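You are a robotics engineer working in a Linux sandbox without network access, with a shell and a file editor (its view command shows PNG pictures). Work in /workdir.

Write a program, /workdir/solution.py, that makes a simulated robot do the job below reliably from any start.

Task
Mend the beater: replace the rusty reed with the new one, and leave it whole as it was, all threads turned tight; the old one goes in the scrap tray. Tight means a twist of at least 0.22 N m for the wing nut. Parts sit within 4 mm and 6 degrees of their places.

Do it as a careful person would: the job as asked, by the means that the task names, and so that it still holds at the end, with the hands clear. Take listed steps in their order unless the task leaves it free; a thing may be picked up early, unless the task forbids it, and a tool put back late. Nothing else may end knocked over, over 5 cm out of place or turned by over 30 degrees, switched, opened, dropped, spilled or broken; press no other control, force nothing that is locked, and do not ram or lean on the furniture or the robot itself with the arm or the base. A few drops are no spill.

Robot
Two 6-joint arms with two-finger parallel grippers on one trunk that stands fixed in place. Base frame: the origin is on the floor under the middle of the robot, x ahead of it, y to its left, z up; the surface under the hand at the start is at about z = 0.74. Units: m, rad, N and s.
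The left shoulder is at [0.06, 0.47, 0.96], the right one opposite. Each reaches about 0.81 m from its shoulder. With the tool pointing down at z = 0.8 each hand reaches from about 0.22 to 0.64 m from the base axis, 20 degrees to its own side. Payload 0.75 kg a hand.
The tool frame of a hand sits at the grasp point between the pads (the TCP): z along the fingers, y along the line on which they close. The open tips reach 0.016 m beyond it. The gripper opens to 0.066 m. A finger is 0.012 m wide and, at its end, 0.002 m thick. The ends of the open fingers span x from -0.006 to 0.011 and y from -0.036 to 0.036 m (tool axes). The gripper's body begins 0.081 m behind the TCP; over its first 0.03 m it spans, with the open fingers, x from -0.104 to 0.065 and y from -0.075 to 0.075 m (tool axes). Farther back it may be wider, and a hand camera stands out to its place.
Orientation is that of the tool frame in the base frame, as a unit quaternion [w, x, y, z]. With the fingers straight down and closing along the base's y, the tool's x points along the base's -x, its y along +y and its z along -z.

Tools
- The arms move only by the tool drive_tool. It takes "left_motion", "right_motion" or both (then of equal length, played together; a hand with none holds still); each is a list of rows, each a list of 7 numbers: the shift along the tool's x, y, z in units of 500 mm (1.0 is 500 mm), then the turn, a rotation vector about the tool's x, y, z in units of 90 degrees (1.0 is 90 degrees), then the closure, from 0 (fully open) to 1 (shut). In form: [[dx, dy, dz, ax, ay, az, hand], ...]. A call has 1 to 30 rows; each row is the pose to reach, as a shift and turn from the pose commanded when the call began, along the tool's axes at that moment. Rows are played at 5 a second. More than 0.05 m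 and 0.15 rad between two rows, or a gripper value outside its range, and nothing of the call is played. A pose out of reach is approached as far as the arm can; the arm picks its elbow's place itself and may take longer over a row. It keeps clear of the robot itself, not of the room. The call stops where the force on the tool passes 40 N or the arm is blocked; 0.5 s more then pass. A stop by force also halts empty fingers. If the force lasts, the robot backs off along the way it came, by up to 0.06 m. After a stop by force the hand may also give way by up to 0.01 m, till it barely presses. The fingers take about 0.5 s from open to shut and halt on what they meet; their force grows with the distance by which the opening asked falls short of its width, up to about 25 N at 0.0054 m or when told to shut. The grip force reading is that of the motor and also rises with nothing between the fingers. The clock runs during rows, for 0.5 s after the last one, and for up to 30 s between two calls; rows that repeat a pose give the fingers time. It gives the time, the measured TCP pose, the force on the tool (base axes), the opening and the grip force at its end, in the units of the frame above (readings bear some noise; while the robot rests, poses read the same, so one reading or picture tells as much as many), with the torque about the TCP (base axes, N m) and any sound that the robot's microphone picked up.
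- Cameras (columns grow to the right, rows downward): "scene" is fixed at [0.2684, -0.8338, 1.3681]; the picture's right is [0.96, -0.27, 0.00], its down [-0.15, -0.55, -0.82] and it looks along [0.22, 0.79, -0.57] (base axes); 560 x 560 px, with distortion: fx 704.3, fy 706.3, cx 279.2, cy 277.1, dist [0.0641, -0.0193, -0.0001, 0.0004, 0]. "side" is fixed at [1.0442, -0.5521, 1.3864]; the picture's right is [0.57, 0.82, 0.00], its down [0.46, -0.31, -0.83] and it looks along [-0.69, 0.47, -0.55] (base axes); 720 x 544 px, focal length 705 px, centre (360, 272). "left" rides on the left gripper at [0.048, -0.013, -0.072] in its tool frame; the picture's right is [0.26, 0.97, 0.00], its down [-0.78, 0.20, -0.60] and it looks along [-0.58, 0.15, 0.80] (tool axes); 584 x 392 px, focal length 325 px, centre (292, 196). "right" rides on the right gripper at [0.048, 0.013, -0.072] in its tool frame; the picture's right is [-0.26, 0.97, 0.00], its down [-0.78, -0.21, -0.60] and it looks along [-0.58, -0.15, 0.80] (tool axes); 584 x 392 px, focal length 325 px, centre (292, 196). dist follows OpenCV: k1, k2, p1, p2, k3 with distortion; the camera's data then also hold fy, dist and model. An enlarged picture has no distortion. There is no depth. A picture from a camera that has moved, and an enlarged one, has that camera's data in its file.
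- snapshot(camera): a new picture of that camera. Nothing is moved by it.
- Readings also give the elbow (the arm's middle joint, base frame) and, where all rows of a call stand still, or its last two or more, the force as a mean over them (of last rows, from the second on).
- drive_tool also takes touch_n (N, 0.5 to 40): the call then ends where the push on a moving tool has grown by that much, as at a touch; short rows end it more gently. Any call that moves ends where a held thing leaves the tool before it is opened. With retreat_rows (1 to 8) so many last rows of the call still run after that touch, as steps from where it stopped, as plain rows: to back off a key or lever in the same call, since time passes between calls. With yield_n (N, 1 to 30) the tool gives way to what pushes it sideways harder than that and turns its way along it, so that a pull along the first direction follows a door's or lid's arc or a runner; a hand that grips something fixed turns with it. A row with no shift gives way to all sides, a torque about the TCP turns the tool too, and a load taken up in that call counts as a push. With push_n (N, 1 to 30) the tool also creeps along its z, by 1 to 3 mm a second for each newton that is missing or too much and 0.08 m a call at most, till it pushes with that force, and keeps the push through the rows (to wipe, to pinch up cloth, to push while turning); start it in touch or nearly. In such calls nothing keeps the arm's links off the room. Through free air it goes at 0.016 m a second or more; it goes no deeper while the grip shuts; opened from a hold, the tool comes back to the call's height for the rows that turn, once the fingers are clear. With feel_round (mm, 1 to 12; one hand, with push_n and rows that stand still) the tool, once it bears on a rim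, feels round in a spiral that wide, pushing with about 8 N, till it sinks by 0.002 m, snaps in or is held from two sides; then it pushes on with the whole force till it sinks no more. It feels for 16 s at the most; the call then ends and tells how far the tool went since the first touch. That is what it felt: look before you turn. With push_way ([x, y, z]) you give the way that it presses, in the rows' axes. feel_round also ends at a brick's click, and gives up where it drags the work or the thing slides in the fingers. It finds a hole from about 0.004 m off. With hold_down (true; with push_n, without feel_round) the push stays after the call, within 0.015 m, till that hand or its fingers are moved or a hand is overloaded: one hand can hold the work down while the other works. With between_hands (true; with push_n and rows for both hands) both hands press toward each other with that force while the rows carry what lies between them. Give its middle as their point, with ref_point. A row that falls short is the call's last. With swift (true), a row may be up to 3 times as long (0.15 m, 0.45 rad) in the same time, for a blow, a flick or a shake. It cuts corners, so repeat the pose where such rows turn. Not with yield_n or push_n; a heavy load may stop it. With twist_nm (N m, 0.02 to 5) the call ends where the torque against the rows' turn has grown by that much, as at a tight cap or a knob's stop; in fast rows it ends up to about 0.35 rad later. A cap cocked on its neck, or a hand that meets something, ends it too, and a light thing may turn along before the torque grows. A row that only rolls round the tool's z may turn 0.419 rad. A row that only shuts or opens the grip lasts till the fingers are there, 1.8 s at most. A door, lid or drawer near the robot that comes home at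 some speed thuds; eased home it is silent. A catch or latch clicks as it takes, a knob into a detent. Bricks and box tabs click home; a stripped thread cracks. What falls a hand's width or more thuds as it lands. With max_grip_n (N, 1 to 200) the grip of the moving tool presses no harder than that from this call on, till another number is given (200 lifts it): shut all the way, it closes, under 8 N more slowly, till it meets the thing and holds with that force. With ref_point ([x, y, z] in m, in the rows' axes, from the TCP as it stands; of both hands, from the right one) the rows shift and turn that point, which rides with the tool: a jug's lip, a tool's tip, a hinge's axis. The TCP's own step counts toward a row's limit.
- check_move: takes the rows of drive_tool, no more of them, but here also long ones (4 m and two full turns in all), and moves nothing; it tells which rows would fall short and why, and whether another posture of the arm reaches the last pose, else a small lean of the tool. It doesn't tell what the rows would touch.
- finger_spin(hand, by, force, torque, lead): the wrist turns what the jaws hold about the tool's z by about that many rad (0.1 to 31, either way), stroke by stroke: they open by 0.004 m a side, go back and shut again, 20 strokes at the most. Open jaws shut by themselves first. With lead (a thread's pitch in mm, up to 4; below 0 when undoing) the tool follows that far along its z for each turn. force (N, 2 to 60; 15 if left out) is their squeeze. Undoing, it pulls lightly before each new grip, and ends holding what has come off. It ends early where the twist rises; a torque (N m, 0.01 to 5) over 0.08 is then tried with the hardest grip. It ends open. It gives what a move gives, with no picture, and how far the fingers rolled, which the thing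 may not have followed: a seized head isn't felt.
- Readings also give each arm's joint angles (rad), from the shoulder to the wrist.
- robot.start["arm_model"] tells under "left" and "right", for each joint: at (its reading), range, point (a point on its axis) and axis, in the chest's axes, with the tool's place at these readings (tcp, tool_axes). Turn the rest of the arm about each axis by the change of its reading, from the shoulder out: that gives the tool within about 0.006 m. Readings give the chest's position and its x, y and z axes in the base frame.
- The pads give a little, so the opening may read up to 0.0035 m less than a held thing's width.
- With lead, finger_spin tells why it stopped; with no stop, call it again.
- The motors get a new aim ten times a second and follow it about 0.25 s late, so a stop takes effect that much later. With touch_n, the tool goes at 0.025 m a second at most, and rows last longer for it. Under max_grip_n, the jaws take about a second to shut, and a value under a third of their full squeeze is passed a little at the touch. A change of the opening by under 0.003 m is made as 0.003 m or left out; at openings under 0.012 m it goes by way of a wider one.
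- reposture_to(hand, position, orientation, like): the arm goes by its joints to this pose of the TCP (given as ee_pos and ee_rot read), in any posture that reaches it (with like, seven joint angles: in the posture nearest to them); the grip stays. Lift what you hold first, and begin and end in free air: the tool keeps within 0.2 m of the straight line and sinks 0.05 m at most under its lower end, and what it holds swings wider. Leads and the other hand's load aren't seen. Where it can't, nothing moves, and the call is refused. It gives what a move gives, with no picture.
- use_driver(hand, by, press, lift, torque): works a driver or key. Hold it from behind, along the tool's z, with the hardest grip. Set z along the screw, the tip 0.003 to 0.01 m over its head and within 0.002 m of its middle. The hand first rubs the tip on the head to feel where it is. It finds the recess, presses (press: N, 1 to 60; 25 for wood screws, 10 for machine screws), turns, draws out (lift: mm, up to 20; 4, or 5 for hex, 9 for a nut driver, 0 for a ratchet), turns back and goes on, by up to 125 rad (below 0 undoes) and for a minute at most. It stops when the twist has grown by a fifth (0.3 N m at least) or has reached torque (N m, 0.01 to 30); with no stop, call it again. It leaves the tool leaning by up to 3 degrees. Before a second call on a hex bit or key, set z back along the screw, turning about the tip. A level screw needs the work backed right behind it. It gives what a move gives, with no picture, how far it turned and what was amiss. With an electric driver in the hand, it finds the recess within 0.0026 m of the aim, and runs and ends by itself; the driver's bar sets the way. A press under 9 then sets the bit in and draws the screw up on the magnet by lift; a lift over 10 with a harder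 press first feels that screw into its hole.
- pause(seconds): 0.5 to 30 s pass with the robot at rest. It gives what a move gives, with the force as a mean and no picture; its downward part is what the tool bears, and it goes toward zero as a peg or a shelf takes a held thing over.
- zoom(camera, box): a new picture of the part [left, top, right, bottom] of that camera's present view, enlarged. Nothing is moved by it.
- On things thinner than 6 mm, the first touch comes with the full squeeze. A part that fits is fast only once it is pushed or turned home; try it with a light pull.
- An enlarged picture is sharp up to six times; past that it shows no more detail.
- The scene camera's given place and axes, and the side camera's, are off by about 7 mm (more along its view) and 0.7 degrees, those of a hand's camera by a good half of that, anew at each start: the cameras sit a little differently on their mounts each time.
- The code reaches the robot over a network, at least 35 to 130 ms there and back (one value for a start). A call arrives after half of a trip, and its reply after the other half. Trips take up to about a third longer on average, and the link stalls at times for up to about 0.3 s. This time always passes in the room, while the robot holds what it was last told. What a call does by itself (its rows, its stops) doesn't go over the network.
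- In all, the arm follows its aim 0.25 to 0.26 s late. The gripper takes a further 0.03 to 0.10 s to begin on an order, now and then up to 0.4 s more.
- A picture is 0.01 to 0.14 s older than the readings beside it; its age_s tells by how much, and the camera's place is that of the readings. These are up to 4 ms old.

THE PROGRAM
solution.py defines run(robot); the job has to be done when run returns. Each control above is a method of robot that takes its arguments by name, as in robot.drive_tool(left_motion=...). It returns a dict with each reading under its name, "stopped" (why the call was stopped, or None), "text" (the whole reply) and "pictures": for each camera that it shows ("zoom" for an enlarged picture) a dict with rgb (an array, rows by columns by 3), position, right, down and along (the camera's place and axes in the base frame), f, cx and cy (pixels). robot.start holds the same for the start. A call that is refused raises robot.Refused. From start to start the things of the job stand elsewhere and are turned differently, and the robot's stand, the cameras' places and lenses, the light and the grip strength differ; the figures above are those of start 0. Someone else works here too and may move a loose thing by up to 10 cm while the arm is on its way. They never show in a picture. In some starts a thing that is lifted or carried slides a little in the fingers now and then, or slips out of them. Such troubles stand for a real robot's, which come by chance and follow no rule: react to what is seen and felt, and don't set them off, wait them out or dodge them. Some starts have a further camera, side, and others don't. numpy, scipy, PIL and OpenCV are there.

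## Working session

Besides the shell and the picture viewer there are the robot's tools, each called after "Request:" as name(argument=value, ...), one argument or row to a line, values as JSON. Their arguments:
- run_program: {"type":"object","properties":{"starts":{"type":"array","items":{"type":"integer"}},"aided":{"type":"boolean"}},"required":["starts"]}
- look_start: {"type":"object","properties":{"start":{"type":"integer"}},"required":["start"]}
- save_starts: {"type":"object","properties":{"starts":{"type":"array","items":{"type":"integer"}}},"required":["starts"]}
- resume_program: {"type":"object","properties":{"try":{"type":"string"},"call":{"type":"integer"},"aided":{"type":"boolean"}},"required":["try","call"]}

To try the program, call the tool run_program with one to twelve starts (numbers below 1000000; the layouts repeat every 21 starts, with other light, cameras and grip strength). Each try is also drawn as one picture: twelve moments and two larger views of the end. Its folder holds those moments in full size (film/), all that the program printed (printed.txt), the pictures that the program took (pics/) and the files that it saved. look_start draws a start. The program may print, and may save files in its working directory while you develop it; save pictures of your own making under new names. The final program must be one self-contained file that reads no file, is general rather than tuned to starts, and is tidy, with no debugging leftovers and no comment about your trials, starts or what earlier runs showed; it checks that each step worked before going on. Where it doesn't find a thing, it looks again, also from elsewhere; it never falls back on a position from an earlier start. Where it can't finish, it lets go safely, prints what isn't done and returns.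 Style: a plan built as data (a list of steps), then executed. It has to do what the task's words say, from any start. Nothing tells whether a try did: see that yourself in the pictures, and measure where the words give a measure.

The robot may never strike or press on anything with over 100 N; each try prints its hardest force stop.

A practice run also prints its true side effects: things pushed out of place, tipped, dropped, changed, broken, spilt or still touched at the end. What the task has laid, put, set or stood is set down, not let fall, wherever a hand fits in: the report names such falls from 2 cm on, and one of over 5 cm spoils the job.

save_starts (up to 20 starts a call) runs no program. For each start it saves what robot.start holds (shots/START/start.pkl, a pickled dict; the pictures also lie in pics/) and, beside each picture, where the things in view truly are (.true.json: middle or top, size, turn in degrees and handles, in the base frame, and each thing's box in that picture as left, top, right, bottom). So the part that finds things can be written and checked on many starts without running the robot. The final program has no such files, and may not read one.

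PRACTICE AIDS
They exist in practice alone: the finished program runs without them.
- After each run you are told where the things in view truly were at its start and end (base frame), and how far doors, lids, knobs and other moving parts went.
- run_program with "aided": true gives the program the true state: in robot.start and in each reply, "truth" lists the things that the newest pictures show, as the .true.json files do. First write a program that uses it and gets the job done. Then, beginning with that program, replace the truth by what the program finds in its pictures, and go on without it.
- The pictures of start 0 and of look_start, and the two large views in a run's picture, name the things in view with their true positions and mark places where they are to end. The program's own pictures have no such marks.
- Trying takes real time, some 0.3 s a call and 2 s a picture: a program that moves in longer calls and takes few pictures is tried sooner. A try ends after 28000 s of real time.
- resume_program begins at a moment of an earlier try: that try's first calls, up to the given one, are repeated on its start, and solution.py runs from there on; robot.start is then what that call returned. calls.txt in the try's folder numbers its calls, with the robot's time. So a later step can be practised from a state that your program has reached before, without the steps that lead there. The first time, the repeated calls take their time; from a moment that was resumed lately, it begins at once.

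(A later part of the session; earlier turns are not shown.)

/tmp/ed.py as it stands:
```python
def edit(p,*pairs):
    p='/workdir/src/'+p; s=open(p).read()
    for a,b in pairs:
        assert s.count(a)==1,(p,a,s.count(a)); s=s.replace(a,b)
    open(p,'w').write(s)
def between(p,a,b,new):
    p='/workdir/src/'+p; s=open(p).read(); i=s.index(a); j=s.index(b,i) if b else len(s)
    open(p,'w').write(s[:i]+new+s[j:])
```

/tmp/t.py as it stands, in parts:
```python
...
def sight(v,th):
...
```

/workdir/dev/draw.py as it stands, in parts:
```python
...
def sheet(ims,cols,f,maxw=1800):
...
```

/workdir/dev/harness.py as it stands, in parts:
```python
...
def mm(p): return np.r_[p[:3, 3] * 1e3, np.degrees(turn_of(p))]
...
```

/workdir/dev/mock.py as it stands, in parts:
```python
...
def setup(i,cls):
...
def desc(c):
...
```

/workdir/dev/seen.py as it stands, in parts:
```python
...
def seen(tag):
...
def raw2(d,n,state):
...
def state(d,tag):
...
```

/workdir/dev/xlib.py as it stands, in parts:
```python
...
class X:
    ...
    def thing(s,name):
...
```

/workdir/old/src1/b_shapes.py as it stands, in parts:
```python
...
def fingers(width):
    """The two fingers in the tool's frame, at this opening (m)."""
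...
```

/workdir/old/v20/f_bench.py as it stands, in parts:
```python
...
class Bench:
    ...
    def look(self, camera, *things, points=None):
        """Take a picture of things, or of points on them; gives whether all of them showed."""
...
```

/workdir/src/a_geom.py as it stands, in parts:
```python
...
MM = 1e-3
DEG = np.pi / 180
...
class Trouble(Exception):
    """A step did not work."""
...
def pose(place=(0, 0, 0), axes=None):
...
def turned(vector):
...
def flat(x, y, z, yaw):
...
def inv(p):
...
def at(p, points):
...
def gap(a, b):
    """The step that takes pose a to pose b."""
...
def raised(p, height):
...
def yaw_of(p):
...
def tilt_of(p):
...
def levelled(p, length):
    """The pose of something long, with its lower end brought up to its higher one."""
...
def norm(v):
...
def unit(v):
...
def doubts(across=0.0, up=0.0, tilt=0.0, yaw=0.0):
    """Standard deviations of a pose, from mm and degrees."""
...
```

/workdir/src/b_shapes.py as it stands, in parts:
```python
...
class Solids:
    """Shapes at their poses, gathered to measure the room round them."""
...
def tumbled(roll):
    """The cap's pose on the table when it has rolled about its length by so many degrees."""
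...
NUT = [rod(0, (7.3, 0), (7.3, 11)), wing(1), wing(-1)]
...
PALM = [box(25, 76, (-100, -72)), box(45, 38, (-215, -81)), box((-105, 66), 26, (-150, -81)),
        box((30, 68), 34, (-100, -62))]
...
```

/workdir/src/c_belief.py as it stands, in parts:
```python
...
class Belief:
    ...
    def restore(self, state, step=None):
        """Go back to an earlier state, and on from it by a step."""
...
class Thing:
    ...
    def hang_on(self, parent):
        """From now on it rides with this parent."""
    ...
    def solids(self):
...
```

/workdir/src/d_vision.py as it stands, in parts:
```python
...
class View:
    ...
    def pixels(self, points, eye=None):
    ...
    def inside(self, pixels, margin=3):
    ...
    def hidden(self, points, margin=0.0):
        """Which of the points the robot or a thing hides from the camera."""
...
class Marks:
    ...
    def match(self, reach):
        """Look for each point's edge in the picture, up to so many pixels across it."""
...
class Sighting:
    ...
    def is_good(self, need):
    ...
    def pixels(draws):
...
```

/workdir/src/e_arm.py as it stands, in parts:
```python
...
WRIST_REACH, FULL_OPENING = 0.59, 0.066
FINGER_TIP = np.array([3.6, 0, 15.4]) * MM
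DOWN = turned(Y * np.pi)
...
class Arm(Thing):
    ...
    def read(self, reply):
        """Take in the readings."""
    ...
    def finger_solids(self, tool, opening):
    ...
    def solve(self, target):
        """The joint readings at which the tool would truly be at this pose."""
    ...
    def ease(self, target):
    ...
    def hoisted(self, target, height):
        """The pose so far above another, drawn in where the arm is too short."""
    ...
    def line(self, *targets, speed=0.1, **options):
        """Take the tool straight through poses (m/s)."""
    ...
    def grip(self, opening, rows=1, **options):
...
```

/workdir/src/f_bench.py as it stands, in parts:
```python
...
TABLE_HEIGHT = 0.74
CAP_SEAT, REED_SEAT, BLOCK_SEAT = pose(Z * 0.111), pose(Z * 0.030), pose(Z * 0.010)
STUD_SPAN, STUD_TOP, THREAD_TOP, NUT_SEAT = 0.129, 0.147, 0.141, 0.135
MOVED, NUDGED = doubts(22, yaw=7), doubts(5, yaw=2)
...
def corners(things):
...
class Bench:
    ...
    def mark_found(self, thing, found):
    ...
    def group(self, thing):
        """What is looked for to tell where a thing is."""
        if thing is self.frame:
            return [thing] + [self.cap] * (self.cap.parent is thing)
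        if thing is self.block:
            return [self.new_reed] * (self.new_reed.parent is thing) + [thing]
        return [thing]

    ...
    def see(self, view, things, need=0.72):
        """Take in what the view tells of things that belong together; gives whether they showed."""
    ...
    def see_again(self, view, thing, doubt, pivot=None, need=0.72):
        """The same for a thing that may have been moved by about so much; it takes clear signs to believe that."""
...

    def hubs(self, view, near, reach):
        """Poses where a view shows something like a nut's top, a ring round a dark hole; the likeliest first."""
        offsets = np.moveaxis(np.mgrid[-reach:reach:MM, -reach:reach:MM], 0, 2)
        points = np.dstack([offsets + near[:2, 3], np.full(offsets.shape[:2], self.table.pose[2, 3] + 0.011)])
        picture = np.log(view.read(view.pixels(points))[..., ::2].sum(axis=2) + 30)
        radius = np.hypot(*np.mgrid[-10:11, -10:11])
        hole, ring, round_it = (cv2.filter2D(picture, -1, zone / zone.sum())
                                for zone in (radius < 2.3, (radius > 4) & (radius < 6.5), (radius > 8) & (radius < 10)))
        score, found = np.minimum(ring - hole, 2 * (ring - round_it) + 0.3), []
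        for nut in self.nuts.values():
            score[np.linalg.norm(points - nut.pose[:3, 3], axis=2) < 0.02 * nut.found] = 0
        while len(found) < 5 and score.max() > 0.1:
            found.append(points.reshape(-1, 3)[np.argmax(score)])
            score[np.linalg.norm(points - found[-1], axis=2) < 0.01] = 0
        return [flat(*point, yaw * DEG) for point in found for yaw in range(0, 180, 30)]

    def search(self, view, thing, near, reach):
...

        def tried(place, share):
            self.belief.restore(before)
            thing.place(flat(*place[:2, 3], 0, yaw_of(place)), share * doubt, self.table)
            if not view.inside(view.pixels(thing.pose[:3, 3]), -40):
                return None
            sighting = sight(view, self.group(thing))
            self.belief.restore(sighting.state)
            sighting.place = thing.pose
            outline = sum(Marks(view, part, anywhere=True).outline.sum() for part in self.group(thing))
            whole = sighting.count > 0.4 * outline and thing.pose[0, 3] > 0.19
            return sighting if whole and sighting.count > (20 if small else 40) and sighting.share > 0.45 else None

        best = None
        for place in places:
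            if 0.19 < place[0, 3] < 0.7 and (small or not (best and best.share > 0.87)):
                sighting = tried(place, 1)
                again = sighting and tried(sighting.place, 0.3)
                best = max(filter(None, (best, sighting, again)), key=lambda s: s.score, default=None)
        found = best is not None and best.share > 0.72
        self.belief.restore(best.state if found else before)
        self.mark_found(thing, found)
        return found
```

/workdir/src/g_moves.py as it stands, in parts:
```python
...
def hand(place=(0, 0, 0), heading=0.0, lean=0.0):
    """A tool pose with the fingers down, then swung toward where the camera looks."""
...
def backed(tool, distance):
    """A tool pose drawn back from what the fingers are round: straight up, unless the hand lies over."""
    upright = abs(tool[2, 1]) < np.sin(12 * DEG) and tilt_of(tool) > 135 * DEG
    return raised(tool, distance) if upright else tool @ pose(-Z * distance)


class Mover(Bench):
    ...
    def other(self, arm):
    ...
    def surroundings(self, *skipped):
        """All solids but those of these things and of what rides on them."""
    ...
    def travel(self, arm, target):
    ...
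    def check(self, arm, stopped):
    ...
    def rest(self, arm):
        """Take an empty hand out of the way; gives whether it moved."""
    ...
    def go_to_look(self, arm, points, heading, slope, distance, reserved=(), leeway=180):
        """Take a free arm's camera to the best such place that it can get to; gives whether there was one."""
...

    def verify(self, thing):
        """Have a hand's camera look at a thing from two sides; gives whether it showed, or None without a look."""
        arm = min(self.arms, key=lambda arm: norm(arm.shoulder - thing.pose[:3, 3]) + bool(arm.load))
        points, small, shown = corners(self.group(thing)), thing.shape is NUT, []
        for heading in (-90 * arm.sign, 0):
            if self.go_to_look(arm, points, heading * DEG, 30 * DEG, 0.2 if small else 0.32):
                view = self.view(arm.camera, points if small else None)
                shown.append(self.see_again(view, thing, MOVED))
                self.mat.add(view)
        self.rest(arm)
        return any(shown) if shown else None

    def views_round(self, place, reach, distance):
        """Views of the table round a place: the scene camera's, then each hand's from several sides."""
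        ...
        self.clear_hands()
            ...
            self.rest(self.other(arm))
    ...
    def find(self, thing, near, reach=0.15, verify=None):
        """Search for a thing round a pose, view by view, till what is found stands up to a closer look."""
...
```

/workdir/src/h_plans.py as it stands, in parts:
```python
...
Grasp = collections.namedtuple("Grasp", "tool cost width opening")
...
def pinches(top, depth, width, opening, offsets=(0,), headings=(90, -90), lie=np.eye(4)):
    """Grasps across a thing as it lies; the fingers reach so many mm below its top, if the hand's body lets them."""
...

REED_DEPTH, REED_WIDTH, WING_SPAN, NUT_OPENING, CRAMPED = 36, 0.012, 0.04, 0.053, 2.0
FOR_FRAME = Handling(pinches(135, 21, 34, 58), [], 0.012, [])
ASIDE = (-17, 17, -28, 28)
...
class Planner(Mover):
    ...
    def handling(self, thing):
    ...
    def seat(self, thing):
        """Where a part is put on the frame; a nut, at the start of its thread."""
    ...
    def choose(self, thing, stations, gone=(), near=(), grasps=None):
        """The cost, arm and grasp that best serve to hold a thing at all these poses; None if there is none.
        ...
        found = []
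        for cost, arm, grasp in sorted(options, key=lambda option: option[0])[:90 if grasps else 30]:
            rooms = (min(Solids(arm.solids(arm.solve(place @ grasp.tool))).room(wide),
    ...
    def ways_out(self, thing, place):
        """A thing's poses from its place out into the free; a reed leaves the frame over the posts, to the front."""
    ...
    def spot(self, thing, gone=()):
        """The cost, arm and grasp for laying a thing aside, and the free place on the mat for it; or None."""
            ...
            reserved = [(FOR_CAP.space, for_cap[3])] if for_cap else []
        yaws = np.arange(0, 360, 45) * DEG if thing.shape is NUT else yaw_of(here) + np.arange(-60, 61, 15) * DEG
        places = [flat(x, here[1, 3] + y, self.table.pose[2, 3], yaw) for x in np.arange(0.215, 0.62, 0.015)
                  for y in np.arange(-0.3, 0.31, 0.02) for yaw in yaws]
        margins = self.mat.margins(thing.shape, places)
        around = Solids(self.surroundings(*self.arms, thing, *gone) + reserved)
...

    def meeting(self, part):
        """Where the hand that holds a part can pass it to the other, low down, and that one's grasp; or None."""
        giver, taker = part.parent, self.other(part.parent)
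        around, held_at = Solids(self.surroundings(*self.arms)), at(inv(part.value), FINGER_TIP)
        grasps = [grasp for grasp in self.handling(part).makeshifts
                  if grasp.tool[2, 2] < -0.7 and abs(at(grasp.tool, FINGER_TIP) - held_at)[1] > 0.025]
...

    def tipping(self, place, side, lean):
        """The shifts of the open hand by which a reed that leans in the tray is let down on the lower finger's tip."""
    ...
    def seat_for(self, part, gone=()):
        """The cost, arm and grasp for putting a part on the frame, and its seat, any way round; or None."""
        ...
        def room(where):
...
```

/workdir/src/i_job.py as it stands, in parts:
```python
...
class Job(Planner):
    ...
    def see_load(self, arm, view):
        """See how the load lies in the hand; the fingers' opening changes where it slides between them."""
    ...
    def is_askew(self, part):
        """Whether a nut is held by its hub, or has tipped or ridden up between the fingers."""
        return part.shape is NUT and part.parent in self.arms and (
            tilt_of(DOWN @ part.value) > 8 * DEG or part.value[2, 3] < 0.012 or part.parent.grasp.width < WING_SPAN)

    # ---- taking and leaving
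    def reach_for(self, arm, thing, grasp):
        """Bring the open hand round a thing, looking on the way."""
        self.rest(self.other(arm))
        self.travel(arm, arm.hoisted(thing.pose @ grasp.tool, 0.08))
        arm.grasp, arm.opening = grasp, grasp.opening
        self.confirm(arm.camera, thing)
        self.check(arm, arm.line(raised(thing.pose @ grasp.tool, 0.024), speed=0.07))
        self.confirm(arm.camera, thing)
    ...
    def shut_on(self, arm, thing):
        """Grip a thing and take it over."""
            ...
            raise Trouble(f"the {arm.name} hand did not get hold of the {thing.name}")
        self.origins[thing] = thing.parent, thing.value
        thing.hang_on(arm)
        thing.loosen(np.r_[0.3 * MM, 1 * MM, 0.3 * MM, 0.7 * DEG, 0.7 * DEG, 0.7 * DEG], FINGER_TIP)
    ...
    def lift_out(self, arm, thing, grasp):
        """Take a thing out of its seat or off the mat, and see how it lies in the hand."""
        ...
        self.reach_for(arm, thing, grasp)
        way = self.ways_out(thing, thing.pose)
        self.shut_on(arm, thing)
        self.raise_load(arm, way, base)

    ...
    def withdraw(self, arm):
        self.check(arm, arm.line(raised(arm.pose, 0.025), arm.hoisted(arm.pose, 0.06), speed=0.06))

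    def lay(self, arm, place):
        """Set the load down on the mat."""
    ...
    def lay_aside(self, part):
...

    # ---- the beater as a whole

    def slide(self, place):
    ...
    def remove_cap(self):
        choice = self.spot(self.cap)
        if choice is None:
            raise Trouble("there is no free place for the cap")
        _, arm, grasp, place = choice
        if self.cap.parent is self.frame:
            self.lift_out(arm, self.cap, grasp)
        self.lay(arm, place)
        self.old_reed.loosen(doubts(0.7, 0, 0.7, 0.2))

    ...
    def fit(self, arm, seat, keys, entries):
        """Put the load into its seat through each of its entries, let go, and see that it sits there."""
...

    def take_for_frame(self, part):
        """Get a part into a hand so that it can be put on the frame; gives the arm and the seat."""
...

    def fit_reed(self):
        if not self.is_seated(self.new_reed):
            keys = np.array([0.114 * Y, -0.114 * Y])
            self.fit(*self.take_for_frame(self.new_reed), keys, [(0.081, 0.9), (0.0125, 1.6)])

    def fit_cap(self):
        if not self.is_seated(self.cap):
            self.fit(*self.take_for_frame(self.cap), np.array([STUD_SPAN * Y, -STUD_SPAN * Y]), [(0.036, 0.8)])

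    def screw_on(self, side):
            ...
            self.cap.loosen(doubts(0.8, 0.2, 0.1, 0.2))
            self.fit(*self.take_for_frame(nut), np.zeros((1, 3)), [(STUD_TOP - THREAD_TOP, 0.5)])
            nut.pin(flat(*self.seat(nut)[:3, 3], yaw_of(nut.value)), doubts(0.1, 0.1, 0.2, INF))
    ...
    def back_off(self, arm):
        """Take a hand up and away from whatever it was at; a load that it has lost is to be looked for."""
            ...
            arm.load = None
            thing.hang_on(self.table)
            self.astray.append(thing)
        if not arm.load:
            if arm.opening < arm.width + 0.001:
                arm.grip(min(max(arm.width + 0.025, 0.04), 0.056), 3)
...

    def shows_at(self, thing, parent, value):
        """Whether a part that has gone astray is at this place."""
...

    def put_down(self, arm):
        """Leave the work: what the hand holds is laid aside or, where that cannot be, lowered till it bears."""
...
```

```bash
cd /workdir; python - <<'E'
exec(open('/tmp/ed.py').read())
between('h_plans.py','    def meeting(self','    def tipping(self','''    def meeting(self, part, giver, hold):
        """Where a hand with this grasp on a part can pass it to the other, low down, and that one's grasp; or None."""
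        taker, around = self.other(giver), Solids(self.surroundings(*self.arms, part))
        held = Solids([(PALM, hold.tool)] + giver.finger_solids(hold.tool, hold.opening))
        rooms = ((held.room(Solids([(PALM, g.tool)] + taker.finger_solids(g.tool, g.opening))), g)
                 for g in self.handling(part).makeshifts if is_from_top(g))
        grasps = [grasp._replace(cost=grasp.cost - 20 * min(room, 0.02)) for room, grasp in rooms if room > 0.008]
        for height in np.arange(0.94, 1.2, 0.06):
            options = []
            for x, *angles in itertools.product((0.33, 0.42), range(-150, 0, 30), range(0, 76, 15), range(0, 360, 30)):
                heading, lean, roll = np.array(angles) * DEG
                give = hand((x, 0, height), heading * giver.sign, lean) @ turned(Z * roll)
                if giver.ease(give) > 0.15 and giver.ease(backed(give, 0.06)) > 0.05:
                    for grasp in grasps:
                        take = give @ inv(hold.tool) @ grasp.tool
                        if taker.ease(take) > 0.15 and taker.ease(backed(take, 0.08)) > 0.05:
                            options.append((grasp.cost - min(taker.ease(take), giver.ease(give), 0.4), give, take, grasp))
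            for _, give, take, grasp in sorted(options, key=lambda option: option[0])[:30]:
                arms = [giver.solids(giver.solve(give)), taker.solids(taker.solve(take))]
                all_of_it = Solids(arms[0] + arms[1] + [(part.shape, give @ inv(hold.tool))])
                if Solids(arms[0]).room(Solids(arms[1])) > 0.008 and all_of_it.room(around) > 0.03:
                    return give, grasp
        return None

    def makeshift(self, part):
        """The cost, arm and grasp for a part that lies awkwardly, such that it can be passed on if need be; or None."""
        grasps = self.handling(part).makeshifts
        for _ in range(6):
            choice = grasps and self.choose(part, self.ways_out(part, part.pose), grasps=grasps)
            if not choice or is_from_top(choice[2]) or self.meeting(part, *choice[1:]):
                return choice
            grasps = [grasp for grasp in grasps if norm(gap(grasp.tool, choice[2].tool) * (9, 9, 9, 1, 1, 1)) > 0.25]
        return None

    def raking(self, part):
        """The cost, arm and pose for fingertips that draw a part away from the beater, and that shift; or None."""
        points, along = corners([part]), unit(part.pose[:3, 1] * (1, 1, 0))
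        middle, away = np.r_[points.mean(axis=0)[:2], points[:, 2].max()], np.cross(along, Z)
        away *= np.sign(away @ (middle - self.frame.pose[:3, 3]))
        heading, behind, grasps = np.arctan2(-away[1], -away[0]), np.ptp(points @ away) / 2 + 0.012, []
        for (back, down), lean, flip in itertools.product(((behind, 0.006), (0.005, 0)), (10, 20, 30, 40), (0, np.pi)):
            tool = hand(middle - back * away - down * Z, heading, lean * DEG) @ turned(Z * flip) @ pose(-FINGER_TIP)
            grasps.append(Grasp(inv(part.pose) @ tool, lean / 200 + 0.5 * (not down), 0, FULL_OPENING))
        choice = self.choose(part, [part.pose, raised(part.pose, 0.04), pose(RAKE * away) @ part.pose], grasps=grasps)
        return choice and choice + (RAKE * away,)

''')
edit('h_plans.py',('''REED_DEPTH, REED_WIDTH, WING_SPAN, NUT_OPENING, CRAMPED = 36, 0.012, 0.04, 0.053, 2.0
''','''def is_from_top(grasp):
    return grasp.tool[2, 2] < -0.6


REED_DEPTH, REED_WIDTH, WING_SPAN, NUT_OPENING, RAKE, CRAMPED = 36, 0.012, 0.04, 0.053, 0.05, 2.0
'''),('[:90 if grasps else 30]','[:150 if grasps else 30]'),
('''        yaws = np.arange(0, 360, 45) * DEG if thing.shape is NUT else yaw_of(here) + np.arange(-60, 61, 15) * DEG
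''','''        yaws = np.arange(0, 360, 45) * DEG if thing.shape is NUT else yaw_of(here) + np.arange(-60, 61, 15) * DEG
        if thing is self.cap and thing.parent is not self.frame:
            yaws = np.r_[-45:46:15, 135:226:15] * DEG
'''))
E
cat > dev/t6.py <<'E'
exec(open('/workdir/dev/mock.py').read())
b=setup(7,Job); cap=b.cap
for roll in (90,-90):
  for arm in b.arms[:1]:
    for g in pinches(34,30.5,24,46,(17,28),lie=tumbled(roll))[::3]:
        t0=time.time()
        m=b.meeting(cap,arm,g)
        gt=tumbled(roll)@g.tool
        s=f'{roll} {arm.name} axis{gt[:3,2]} x{gt[1,0]:.1f} off{at(gt,FINGER_TIP)[1]*1e3:.0f}: '
        if m: s+=f'{m[0][2,3]:.2f} {desc((m[1].cost,arm,m[1]))}'
        print(s,f'{time.time()-t0:.0f}s',flush=True)
E
export OMP_NUM_THREADS=1 OPENBLAS_NUM_THREADS=1; timeout 500 python dev/t6.py
```

```text
90 left axis[-0.   -0.41 -0.91] x-0.9 off17: 0.94 -0.27 l lean-12 off-17 2s
90 left axis[-0.    0.31 -0.95] x1.0 off17: 0.94 0.25 l lean-30 off28 0s
90 left axis[-0.   -0.1  -0.99] x-1.0 off17: 0.94 -0.10 l lean-24 off-17 1s
90 left axis[ 0. -0. -1.] x1.0 off17: 0.94 0.07 l lean-24 off-28 1s
90 left axis[ 0.    0.21 -0.98] x-1.0 off17: 0.94 0.52 l lean-30 off40 0s
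90 left axis[ 0.   -0.31 -0.95] x1.0 off17: 0.94 -0.19 l lean-24 off-17 1s
90 left axis[ 0.    0.5  -0.87] x-0.9 off17: 0.94 0.17 l lean-30 off28 1s
90 left axis[ 0.   -0.59 -0.81] x0.8 off17: 1.00 -0.27 l lean-12 off-17 4s
90 left axis[-0.   -0.31 -0.95] x-1.0 off28: 0.94 -0.28 l lean-24 off0 2s
90 left axis[-0.    0.21 -0.98] x1.0 off28: 0.94 0.17 l lean-36 off-17 0s
90 left axis[ 0.  0. -1.] x-1.0 off28: 0.94 -0.07 l lean-18 off-17 1s
90 left axis[ 0.   -0.1  -0.99] x1.0 off28: 0.94 -0.19 l lean-24 off-17 1s
90 left axis[ 0.    0.31 -0.95] x-1.0 off28: 0.94 0.62 l lean-36 off40 0s
90 left axis[ 0.   -0.41 -0.91] x0.9 off28: 0.94 -0.29 l lean-6 off-17 2s
90 left axis[ 0.    0.59 -0.81] x-0.8 off28: 1.00 0.40 l lean-18 off40 1s
-90 left axis[-0.   -0.41 -0.91] x-0.9 off17: 0.94 -0.27 l lean-12 off-17 1s
-90 left axis[-0.    0.31 -0.95] x1.0 off17: 0.94 0.25 l lean-30 off28 0s
-90 left axis[-0.   -0.1  -0.99] x-1.0 off17: 0.94 -0.10 l lean-24 off-17 1s
-90 left axis[ 0. -0. -1.] x1.0 off17: 0.94 0.07 l lean-24 off-28 1s
-90 left axis[ 0.    0.21 -0.98] x-1.0 off17: 0.94 0.52 l lean-30 off40 0s
-90 left axis[ 0.   -0.31 -0.95] x1.0 off17: 0.94 -0.19 l lean-24 off-17 1s
-90 left axis[ 0.    0.5  -0.87] x-0.9 off17: 0.94 0.17 l lean-30 off28 1s
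-90 left axis[ 0.   -0.59 -0.81] x0.8 off17: 0.94 -0.27 l lean-6 off-17 2s
-90 left axis[-0.   -0.31 -0.95] x-1.0 off28: 0.94 -0.28 l lean-24 off0 2s
-90 left axis[-0.    0.21 -0.98] x1.0 off28: 0.94 0.17 l lean-36 off-17 0s
-90 left axis[ 0.  0. -1.] x-1.0 off28: 0.94 -0.07 l lean-18 off-17 1s
-90 left axis[ 0.   -0.1  -0.99] x1.0 off28: 0.94 -0.19 l lean-24 off-17 1s
-90 left axis[ 0.    0.31 -0.95] x-1.0 off28: 0.94 0.62 l lean-36 off40 0s
-90 left axis[ 0.   -0.41 -0.91] x0.9 off28: 0.94 -0.29 l lean-6 off-17 2s
-90 left axis[ 0.    0.59 -0.81] x-0.8 off28: 1.00 0.40 l lean-18 off40 1s
```

```bash
cd /workdir; python - <<'E'
exec(open('/tmp/ed.py').read())
between('h_plans.py','    def makeshift(self','    def raking(self','')
edit('h_plans.py',('''    def meeting(self, part, giver, hold):
        """Where a hand with this grasp on a part can pass it to the other, low down, and that one's grasp; or None."""
        taker, around = self.other(giver), Solids(self.surroundings(*self.arms, part))
        held = Solids([(PALM, hold.tool)] + giver.finger_solids(hold.tool, hold.opening))
''','''    def meeting(self, part):
        """Where the hand that holds a part can pass it to the other, low down, and that one's grasp; or None."""
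        giver, taker, around = part.parent, self.other(part.parent), Solids(self.surroundings(*self.arms))
        held = Solids([(PALM, inv(part.value))] + giver.finger_solids(inv(part.value), giver.grasp.opening))
'''),('range(0, 76, 15), range(0, 360, 30)','(45, 60, 75), range(0, 360, 30)'),
('take = give @ inv(hold.tool) @ grasp.tool','take = give @ part.value @ grasp.tool'),
('give @ inv(hold.tool))])','give @ part.value)])'),
('((behind, 0.006), (0.005, 0))','((behind, 0.003), (0.005, 0))'))
edit('g_moves.py',('tilt_of(tool) > 135 * DEG','tilt_of(tool) > 138 * DEG'))
edit('f_bench.py',('''[self.cap] * (self.cap.parent is thing)''','''[self.cap] * (self.cap.parent is thing and self.cap.found)'''),
('''    def hubs(self''','''    def lies(self, part, parent, value):
        """The ways in which a part may have come to lie about a pose on its parent, each with its doubt."""
        if part.shape is NUT:
            return [(value @ turned(Z * yaw * DEG), doubts(1.5, 2, 2, 20)) for yaw in (0, 60, 120)]
        if part is not self.cap:
            return [(value, doubts(2, 2, 2, 2))]
        if parent is self.frame:                      # home, or caught on the studs
            return [(CAP_SEAT, doubts(1, 1, 0.5, 0.5))] + [
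                (raised(CAP_SEAT, 0.022) @ turned(X * tilt * DEG), doubts(3, 10, 4, 2)) for tilt in (-6, 0, 6)]
        place = flat(*at(value, 0.012 * Z)[:2], 0, yaw_of(value))
        return [(place @ tumbled(roll), doubts(8, 0.5, 0.3, 3)) for roll in (0, 90)] + [
            (raised(place, 0.006) @ tumbled(roll), doubts(8, 7, 6, 3)) for roll in range(0, 180, 30)]

    def tell_faces(self, view):
        """Tell the cap's grooved underside from its plain top; gives whether the view shows either well enough."""
        cap = self.cap
        facing = unit(at(inv(cap.pose), view.camera.pose[:3, 3]) - 0.012 * Z)[2]
        along, across = np.mgrid[-100:101:5, -14:15] * MM
        points = at(cap.pose, np.dstack([across, along, np.full(along.shape, 0.012 + 0.0125 * np.sign(facing))]))
        shown = view.inside(view.pixels(points)) & ~view.hidden(points.reshape(-1, 3), 0.002).reshape(along.shape)
        rows = points[shown.all(axis=1)]
        if abs(facing) < 0.4 or len(rows) < 12:
            return False
        shade = np.median(np.log(view.read(view.pixels(rows)).sum(axis=2) + 10), axis=0)
        grooved = min(shade[:4].max(), shade[-4:].max()) - shade[7:-7].min() > 0.13
        if grooved == (facing > 0):
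            cap.value = cap.value @ tumbled(180)
        return True

    def hubs(self'''),
('''        def tried(place, share):
            self.belief.restore(before)
            thing.place(flat(*place[:2, 3], 0, yaw_of(place)), share * doubt, self.table)
''','''        def tried(value, spread):
            self.belief.restore(before)
            thing.place(value, spread, self.table)
'''),('sighting.place = thing.pose','sighting.value = thing.value'),
('''                sighting = tried(place, 1)
                again = sighting and tried(sighting.place, 0.3)
                best = max(filter(None, (best, sighting, again)), key=lambda s: s.score, default=None)
''','''                first = tried(flat(*place[:2, 3], 0, yaw_of(place)), doubt)
                if first:
                    lies = self.lies(thing, self.table, first.value) if thing is self.cap else [(first.value, 0.3 * doubt)]
                    best = max(filter(None, [best, first] + [tried(*lie) for lie in lies]), key=lambda s: s.score)
'''))
edit('g_moves.py',('''    def verify(self, thing):
        """Have a hand's camera look at a thing from two sides; gives whether it showed, or None without a look."""
        arm = min(self.arms, key=lambda arm: norm(arm.shoulder - thing.pose[:3, 3]) + bool(arm.load))
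        points,''','''    def nearest_arm(self, thing):
        return min(self.arms, key=lambda arm: norm(arm.shoulder - thing.pose[:3, 3]) + bool(arm.load))

    def verify(self, thing):
        """Have a hand's camera look at a thing from two sides; gives whether it showed, or None without a look."""
        arm = self.nearest_arm(thing)
        points,'''),
('''    def views_round(self''','''    def examine(self, part):
        """Look at a part that may have fallen from side after side; gives whether one view bore out another."""
        arm, parent, points, blanks = self.nearest_arm(part), part.parent, corners([part]), 0
        self.rest(self.other(arm))
        self.mark_found(part, False)
        for heading in np.array([-25, -85, 25, -130, -55, 0]) * DEG * arm.sign:
            if blanks < 2 and self.go_to_look(arm, points, heading, 42 * DEG, 0.3, leeway=30):
                view, value = self.view(arm.camera, points), part.value
                self.see_again(view, self.frame if parent is self.table else parent, NUDGED)
                if part.found and self.see(view, [part], need=0.82):
                    if part is not self.cap or self.tell_faces(view):
                        return True
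                    continue
                before, fits = self.belief.state(), []
                self.mark_found(part, True)
                for lie in self.lies(part, parent, value):
                    part.place(*lie)
                    fits.append(sight(view, [part]))
                    self.belief.restore(before)
                best = max(fits, key=lambda fit: fit.score)
                self.belief.restore(best.state if best.is_good(0.72) else before)
                self.mark_found(part, best.is_good(0.72))
                blanks = 0 if part.found else blanks + 1
        self.mark_found(part, False)
        return False

    def views_round(self'''))
between('i_job.py','    def shows_at(self','    def put_down(self','''    def seek(self, thing):
        """Find what has gone astray: in the seat that it came from or was going to, or else on the table."""
        near, value = flat(*thing.pose[:2, 3], TABLE_HEIGHT, yaw_of(thing.pose)), inv(self.frame.pose) @ thing.pose
        seats = [self.origins.get(thing, (thing.parent, thing.value))]
        if thing in self.origins and seats[0][0] is not self.frame:       # it has slipped on its way to the frame
            seats += [(self.frame, self.seat(thing))] * (norm(gap(value, self.seat(thing))[:2]) < 0.06)
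        for parent, value in seats:
            if parent is not self.table:
                thing.place(value, doubts(), parent)
                if self.examine(thing):
                    return
        if thing is self.cap:
            self.find(thing, near, 0.25, self.examine)
        else:
            self.find(thing, near)

    def recover(self):
        """Get the hands clear, and find what is not where it was."""
        self.troubles += 1
        for arm in self.arms:
            self.back_off(arm)
        while self.astray:
            thing = self.astray[0]
            if thing.parent not in self.arms:
                self.seek(thing)
            self.astray = [other for other in self.astray if other is not thing]

''')
edit('i_job.py',('''            thing.hang_on(self.table)
            self.astray.append(thing)
''','''            thing.hang_on(self.table)
            self.mark_found(thing, False)
            self.astray.append(thing)
'''),
('''        """Whether a nut is held by its hub, or has tipped or ridden up between the fingers."""
        return part.shape is NUT and part.parent in self.arms and (
            tilt_of(DOWN @ part.value) > 8 * DEG or part.value[2, 3] < 0.012 or part.parent.grasp.width < WING_SPAN)
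''','''        """Whether a part is held the wrong way up; or a nut by its hub, tipped or ridden up between the fingers."""
        if part.parent not in self.arms:
            return False
        if part.shape is not NUT:
            return not is_from_top(part.parent.grasp)
        return tilt_of(DOWN @ part.value) > 8 * DEG or part.value[2, 3] < 0.012 or part.parent.grasp.width < WING_SPAN
'''),
('arm.hoisted(thing.pose @ grasp.tool, 0.08))','arm.hoisted(backed(thing.pose @ grasp.tool, 0.08), 0))'),
('arm.line(raised(thing.pose @ grasp.tool, 0.024), speed=0.07)','arm.line(backed(thing.pose @ grasp.tool, 0.024), speed=0.07)'),
('''        self.origins[thing] = thing.parent, thing.value
''','''        if thing.parent not in self.arms:
            self.origins[thing] = thing.parent, thing.value
'''),
('''        way = self.ways_out(thing, thing.pose)
        self.shut_on(arm, thing)
''','''        way = [thing.pose] + self.ways_out(thing, levelled(thing.pose, 2 * STUD_SPAN))
        self.shut_on(arm, thing)
'''),
('arm.line(raised(arm.pose, 0.025), arm.hoisted(arm.pose, 0.06), speed=0.06)','arm.line(backed(arm.pose, 0.025), arm.hoisted(backed(arm.pose, 0.06), 0), speed=0.06)'),
('''    # ---- the beater as a whole
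''','''    def hand_over(self, part):
        """Pass a part that is held the wrong way up to the other hand, which takes it from its top."""
        giver, taker = part.parent, self.other(part.parent)
        self.rest(taker)
        meeting = self.meeting(part)
        if meeting is None:
            raise Trouble(f"the hands cannot turn the {part.name} over")
        self.travel(giver, meeting[0])
        self.see_load(giver, self.view(giver.camera))
        self.reach_for(taker, part, meeting[1])
        self.shut_on(taker, part)
        giver.load = None
        giver.grip(giver.grasp.opening, 3)
        self.withdraw(giver)
        self.rest(giver)
        self.see_load(taker, self.view(taker.camera))

    def rake(self, part):
        """Draw a part out from the beater's side, where no hand has the room to grasp it."""
        choice = self.raking(part)
        if choice is None:
            raise Trouble(f"no hand can get at the {part.name}")
        _, arm, grasp, shift = choice
        self.reach_for(arm, part, grasp)
        pressed = raised(arm.pose, -0.003)
        self.check(arm, arm.line(pressed, pose(shift) @ pressed, speed=0.02, free=False))
        self.withdraw(arm)
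        self.find(part, flat(*(part.pose[:2, 3] + shift[:2]), TABLE_HEIGHT, yaw_of(part.pose)), 0.25, self.examine)

    def take(self, part, plan):
        """Get a part into a hand in such a way that a plan for it works; gives the arm and where the part goes."""
        for _ in range(8):
            choice = None if self.is_askew(part) else plan(part)
            if part.parent not in self.arms:
                makeshifts = self.handling(part).makeshifts
                choice = choice or (makeshifts and self.choose(part, self.ways_out(part, part.pose), grasps=makeshifts))
                if choice:
                    self.lift_out(choice[1], part, choice[2])
                elif part is self.cap and part.parent is self.table:
                    self.rake(part)
                else:
                    break
            elif choice:
                return choice[1], choice[3]
            elif part is self.cap and self.is_askew(part):
                self.hand_over(part)
            elif part is self.new_reed:
                break
            else:
                self.lay_aside(part)
        raise Trouble(f"no arm can take the {part.name} where it has to go")

    # ---- the beater as a whole
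'''),
('''        choice = self.spot(self.cap)
        if choice is None:
            raise Trouble("there is no free place for the cap")
        _, arm, grasp, place = choice
        if self.cap.parent is self.frame:
            self.lift_out(arm, self.cap, grasp)
        self.lay(arm, place)
''','''        if self.cap.parent is not self.table or not self.seat_for(self.cap):
            self.lay(*self.take(self.cap, self.spot))
'''),
('self.take_for_frame(self.new_reed)','self.take(self.new_reed, self.seat_for)'),
('self.take_for_frame(self.cap)','self.take(self.cap, self.seat_for)'),
('self.take_for_frame(nut)','self.take(nut, self.seat_for)'))
between('i_job.py','    def take_for_frame(self','    def fit_reed(self','')
E
cat > dev/gr.py <<'E'
exec(open('/workdir/dev/seen.py').read())
import re
def stat(b,view):
    cap=b.cap
    facing = unit(at(inv(cap.pose), view.camera.pose[:3, 3]) - 0.012 * Z)[2]
    along, across = np.mgrid[-100:101:5, -14:15] * MM
    points = at(cap.pose, np.dstack([across, along, np.full(along.shape, 0.012 + 0.0125 * np.sign(facing))]))
    shown = view.inside(view.pixels(points)) & ~view.hidden(points.reshape(-1, 3), 0.002).reshape(along.shape)
    rows = points[shown.all(axis=1)]
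    if abs(facing) < 0.4 or len(rows) < 12: return None
    shade = np.median(np.log(view.read(view.pixels(rows)).sum(axis=2) + 10), axis=0)
    return round(float(min(shade[:4].max(), shade[-4:].max()) - shade[7:-7].min()),2)
for d in sys.argv[1:]:
    out=[]
    for l in open(f'/workdir/runs/{d}/sees.txt'):
        m=re.match(r'(see\S+) (\S+)\s+(beater\+cap|cap) ok=True',l)
        if m and (m[3]=='cap' or int(m[1][3:7])<26):
            b,v,things=seen(d+'/'+m[1]); b.see(v,things); s=stat(b,v)
            if s is not None: out.append(f'{int(m[1][3:7])}{m[2][0]}:{s}')
    print(d,*out,flush=True)
E
export OMP_NUM_THREADS=1 OPENBLAS_NUM_THREADS=1; python dev/gr.py 021_start7 021_start1 021_start14 022_start102 022_start108 022_start115 025_start105 026_start117
```

```text
021_start7 6l:0.03 8l:0.03 10l:0.03 13l:0.03 16r:0.02 18r:0.03 20r:0.03 23r:0.02 25s:0.0 189l:0.01 191l:0.1 196l:0.06 292l:0.04 294l:0.05 296l:-0.0 304l:0.05 312r:0.47 314r:0.61 316r:0.53 323r:0.41 326r:0.41 330r:0.24 335r:0.19 342r:0.18 366l:0.49 369l:0.51 373l:0.53 374r:0.87 376l:0.53 377r:0.98 379l:0.49 380r:0.97 384l:0.56 410l:0.45 413l:0.44 417l:0.49 418r:0.9 422l:0.43 423r:0.94 429l:0.48 430r:0.92 454l:0.45 457l:0.44 461l:0.48 462r:1.02 466l:0.45 467r:1.06 470l:0.44 471r:1.02
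021_start1 6l:0.02 8l:0.03 10l:0.03 13l:0.02 16r:0.02 18r:0.02 20r:0.02 22r:0.04 217r:0.01 219r:-0.02 224r:0.02 307r:0.04 309r:-0.01 311r:-0.01 314r:-0.03 317r:0.04 321r:0.05 322l:0.04 324r:0.04 325l:0.05 328r:0.04 329l:0.04
021_start14 6l:0.03 8l:0.04 10l:0.03 13r:0.03 15r:0.02 17r:0.03 19r:0.03 21s:0.01 182r:0.05 184r:-0.0 189r:-0.01 253r:-0.01 255r:-0.01 257r:-0.06 265r:-0.04 268r:0.04 272r:0.05 273l:0.05 276r:0.03 277l:0.04 280r:0.01 281l:0.04
022_start102 6l:0.02 8l:0.02 10l:0.03 13l:0.01 16r:0.03 18r:0.03 20r:0.03 23r:0.04 25s:0.02 183l:-0.04 185l:0.02 190l:0.06 265l:0.06 267l:0.07 269l:-0.01 277l:0.0 281l:-0.05 285l:-0.04 286r:0.06 291l:-0.04 292r:0.06 298l:-0.03 299r:0.04
022_start108 6l:0.02 8l:0.02 10l:0.04 13l:-0.01 16r:0.02 18r:0.02 20r:0.01 22r:0.01 196l:0.04 198l:-0.02 203l:-0.02 289l:-0.04 291l:-0.02 293l:-0.05 297l:0.03 300l:0.02 304l:0.03 305r:-0.03 311l:0.02 312r:-0.03 315l:0.01 316r:-0.02
022_start115 6l:0.02 8l:0.02 10l:0.02 12l:0.03 15r:0.04 17r:0.05 19r:0.02 22r:0.04 24s:0.03 199r:0.0 201r:-0.04 206r:0.01 342r:0.0 344r:-0.02 346r:-0.08 349r:-0.06 352r:0.0 356r:-0.01 361r:-0.0 365r:-0.01 366l:0.01
025_start105 7l:0.04 9l:0.03 11l:0.03 14r:0.02 16r:0.03 18r:0.01 21r:0.03 23s:0.01 192r:0.08 194r:-0.03 199r:0.01 273r:0.01 275r:0.02 277r:-0.02 280r:-0.02 284r:0.09 287l:0.03 288r:0.07 290l:0.02 291r:0.07 299l:0.0 300r:0.06
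026_start117 7l:0.04 9l:0.03 11l:0.03 14l:0.02 17r:0.01 19r:0.02 21r:0.01 24r:0.02 199l:0.05 201l:0.05 206l:0.0 342l:-0.0 344l:-0.01 346l:-0.03 349l:0.04 352r:0.01 353l:0.04 356r:0.01 357l:0.05 360r:0.02 361l:0.04 366r:0.02 367l:0.04
```

```bash
cd /workdir; python - <<'E'
exec(open('/tmp/ed.py').read())
edit('f_bench.py',('.min() > 0.13','.min() > 0.15'))
edit('g_moves.py',('view, value = self.view(arm.camera, points), part.value','view, value = self.view(arm.camera, points if part.shape is NUT else None), part.value'))
E
cat > dev/t7.py <<'E'
exec(open('/workdir/dev/seen.py').read())
ims=[]
for n in (184,186,193,195):
    b,v=raw2('022_start100',n,'R_179'); cap=b.cap; cap.place(CAP_SEAT,doubts(),b.frame); cap.found=False
    print(n,b.see_again(v,b.frame,NUDGED)); before=b.belief.state(); cap.found=True; fits=[]
    for lie in b.lies(cap,b.frame,CAP_SEAT):
        cap.place(*lie); g=sight(v,[cap]); b.belief.restore(g.state); print('  ',g.count,round(g.share,2),round(g.score),round(g.surprise),mm(cap.value)); fits.append(g); b.belief.restore(before)
    ims.append(shown(b,v,max(fits,key=lambda g:g.score)))
sheet(ims,2,'/tmp/a.png')
E
export OMP_NUM_THREADS=1 OPENBLAS_NUM_THREADS=1; python dev/t7.py
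```

```text
Traceback (most recent call last):
  File "/workdir/dev/t7.py", line 4, in <module>
    b,v=raw2('022_start100',n,'R_179'); cap=b.cap; cap.place(CAP_SEAT,doubts(),b.frame); cap.found=False
        ~~~~^^^^^^^^^^^^^^^^^^^^^^^^^^
  File "<string>", line 14, in raw2
IndexError: list index out of range
```

View /tmp/a.png

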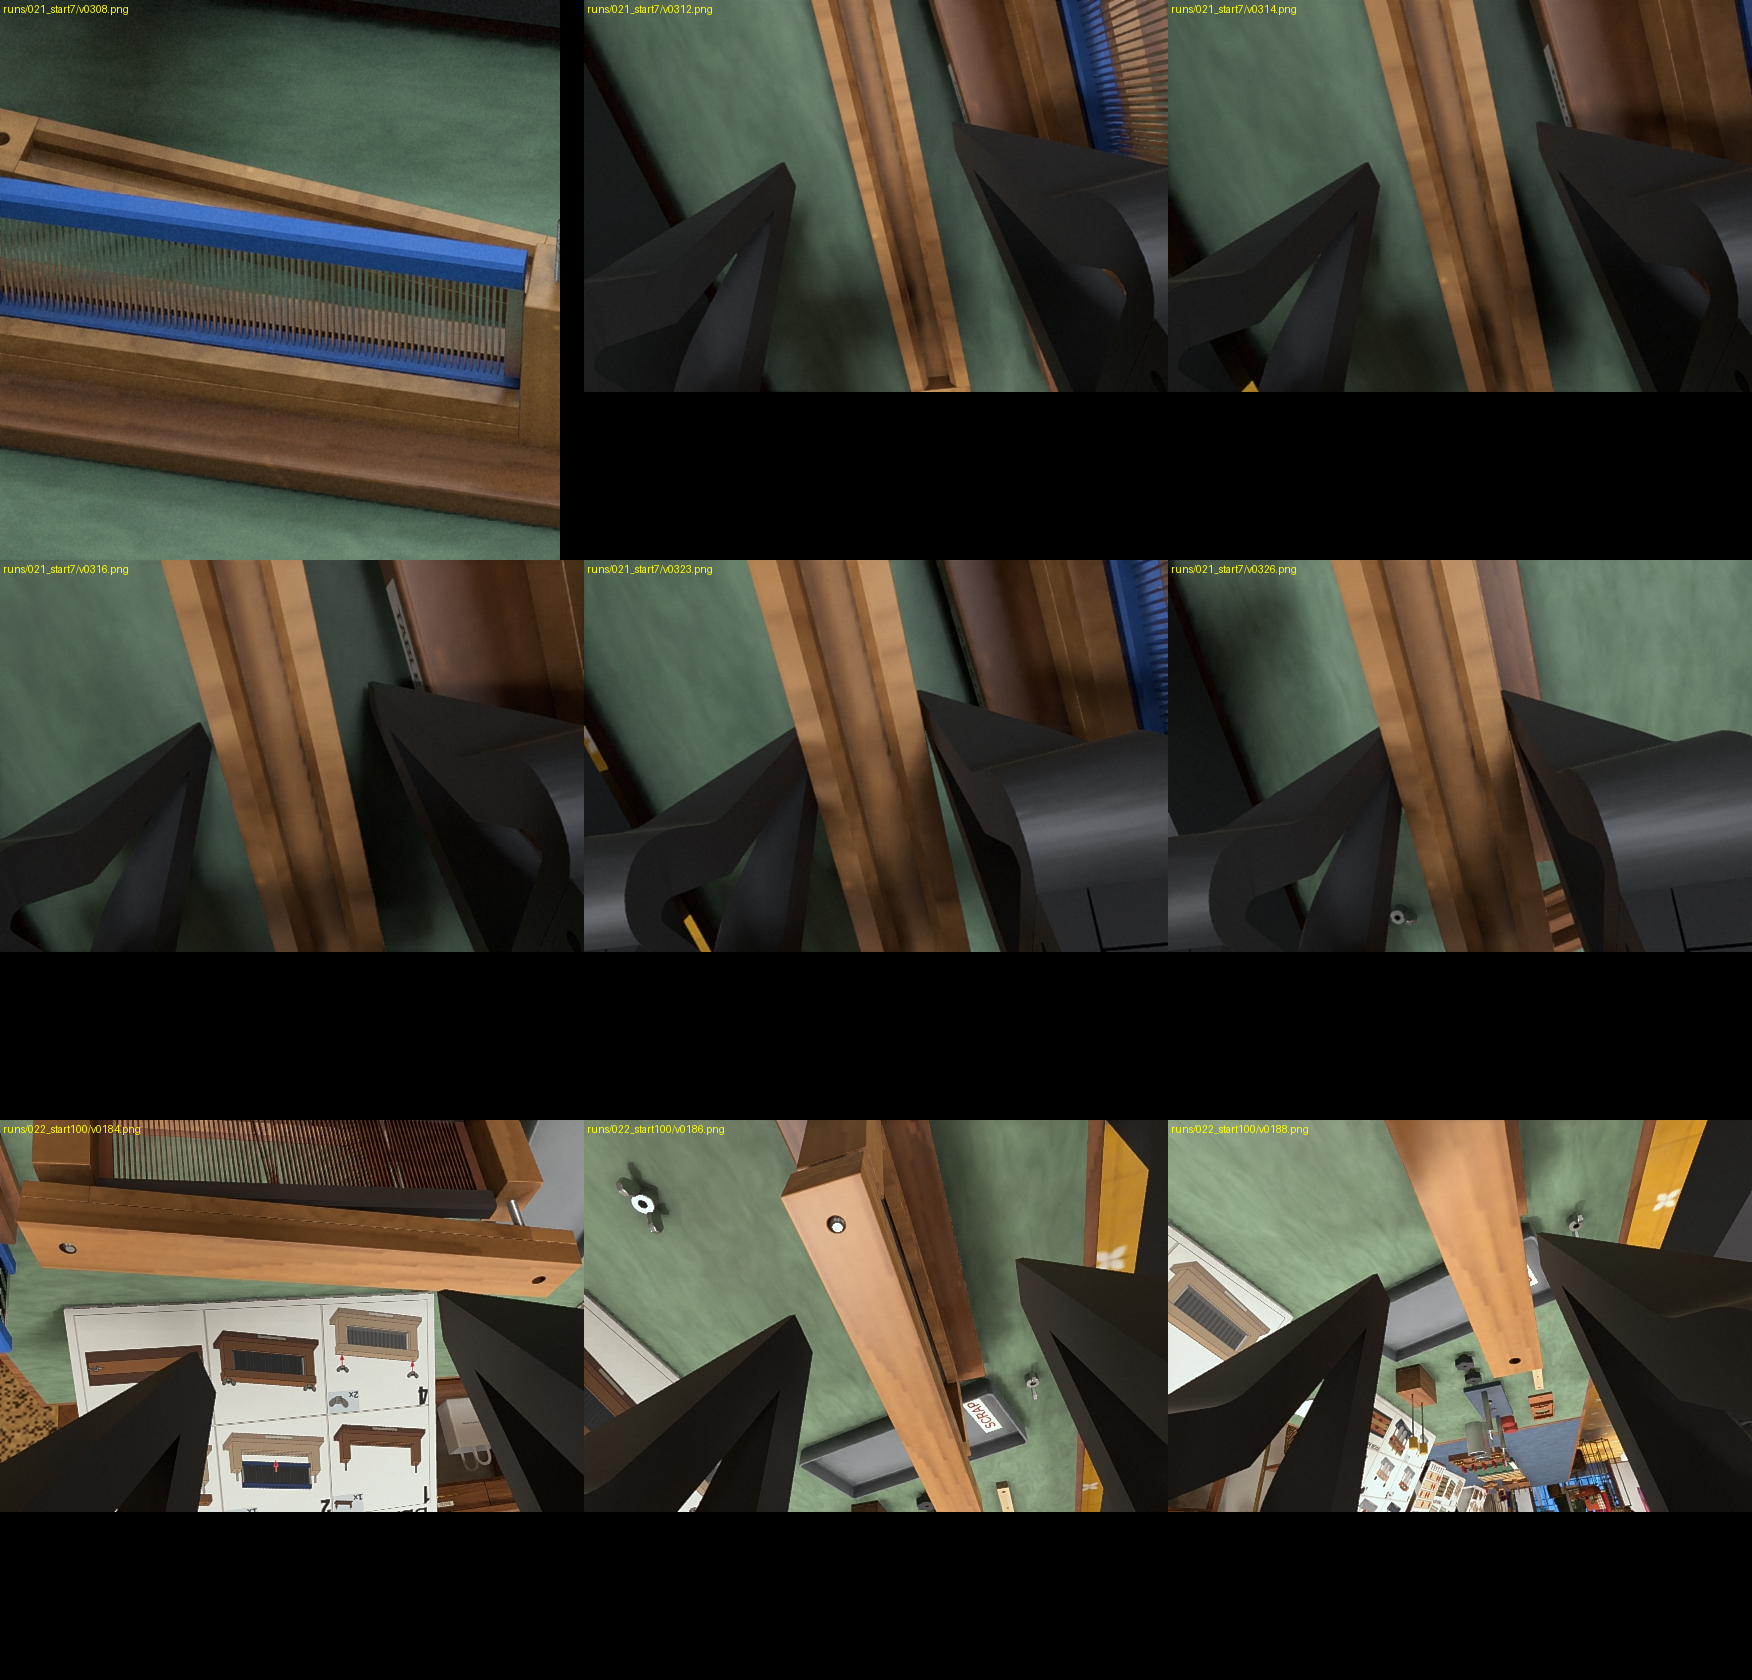

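```bash
cd /workdir; sed -i "s/'R_179'/'stateR_179'/" dev/t7.py; export OMP_NUM_THREADS=1 OPENBLAS_NUM_THREADS=1; python dev/t7.py
```

```text
184 False
   194 0.54 3 14 [  0.74  -2.   112.2   -0.24   0.06  -0.12]
   177 1.0 152 9 [ -3.07  -0.02 135.03   5.07   0.71   0.09]
   177 1.0 155 3 [ -3.01  -0.05 135.01   5.14   0.69   0.15]
   177 1.0 156 1 [ -2.94  -0.08 134.98   5.22   0.67   0.23]
186 False
   152 0.83 55 23 [  1.63   1.16 112.24   0.2    0.18  -1.3 ]
   146 0.96 95 9 [ -3.1   -0.31 133.82   4.95   1.15   0.15]
   146 0.96 98 3 [ -3.1   -0.25 133.91   5.     1.14   0.15]
   146 0.96 98 1 [ -3.09  -0.19 133.99   5.05   1.12   0.16]
193 True
   155 0.33 -35 3 [ -0.89  -0.01 112.09   0.33  -0.09   0.27]
   149 1.0 143 8 [  0.78   0.01 134.19   4.73   1.06   1.54]
   152 0.99 148 2 [  0.78   0.   134.19   5.29   1.1    0.79]
   153 0.99 150 0 [  0.74  -0.01 134.15   5.83   1.14   0.06]
195 True
   155 0.39 -24 4 [ -1.1   -0.01 112.35   0.27  -0.11   0.22]
   153 0.99 145 8 [  0.51  -0.   134.79   4.77   1.12   1.56]
   153 0.99 146 2 [  0.52  -0.01 134.8    5.32   1.16   0.81]
   153 0.99 149 0 [  0.53  -0.02 134.8    5.86   1.2    0.08]
```

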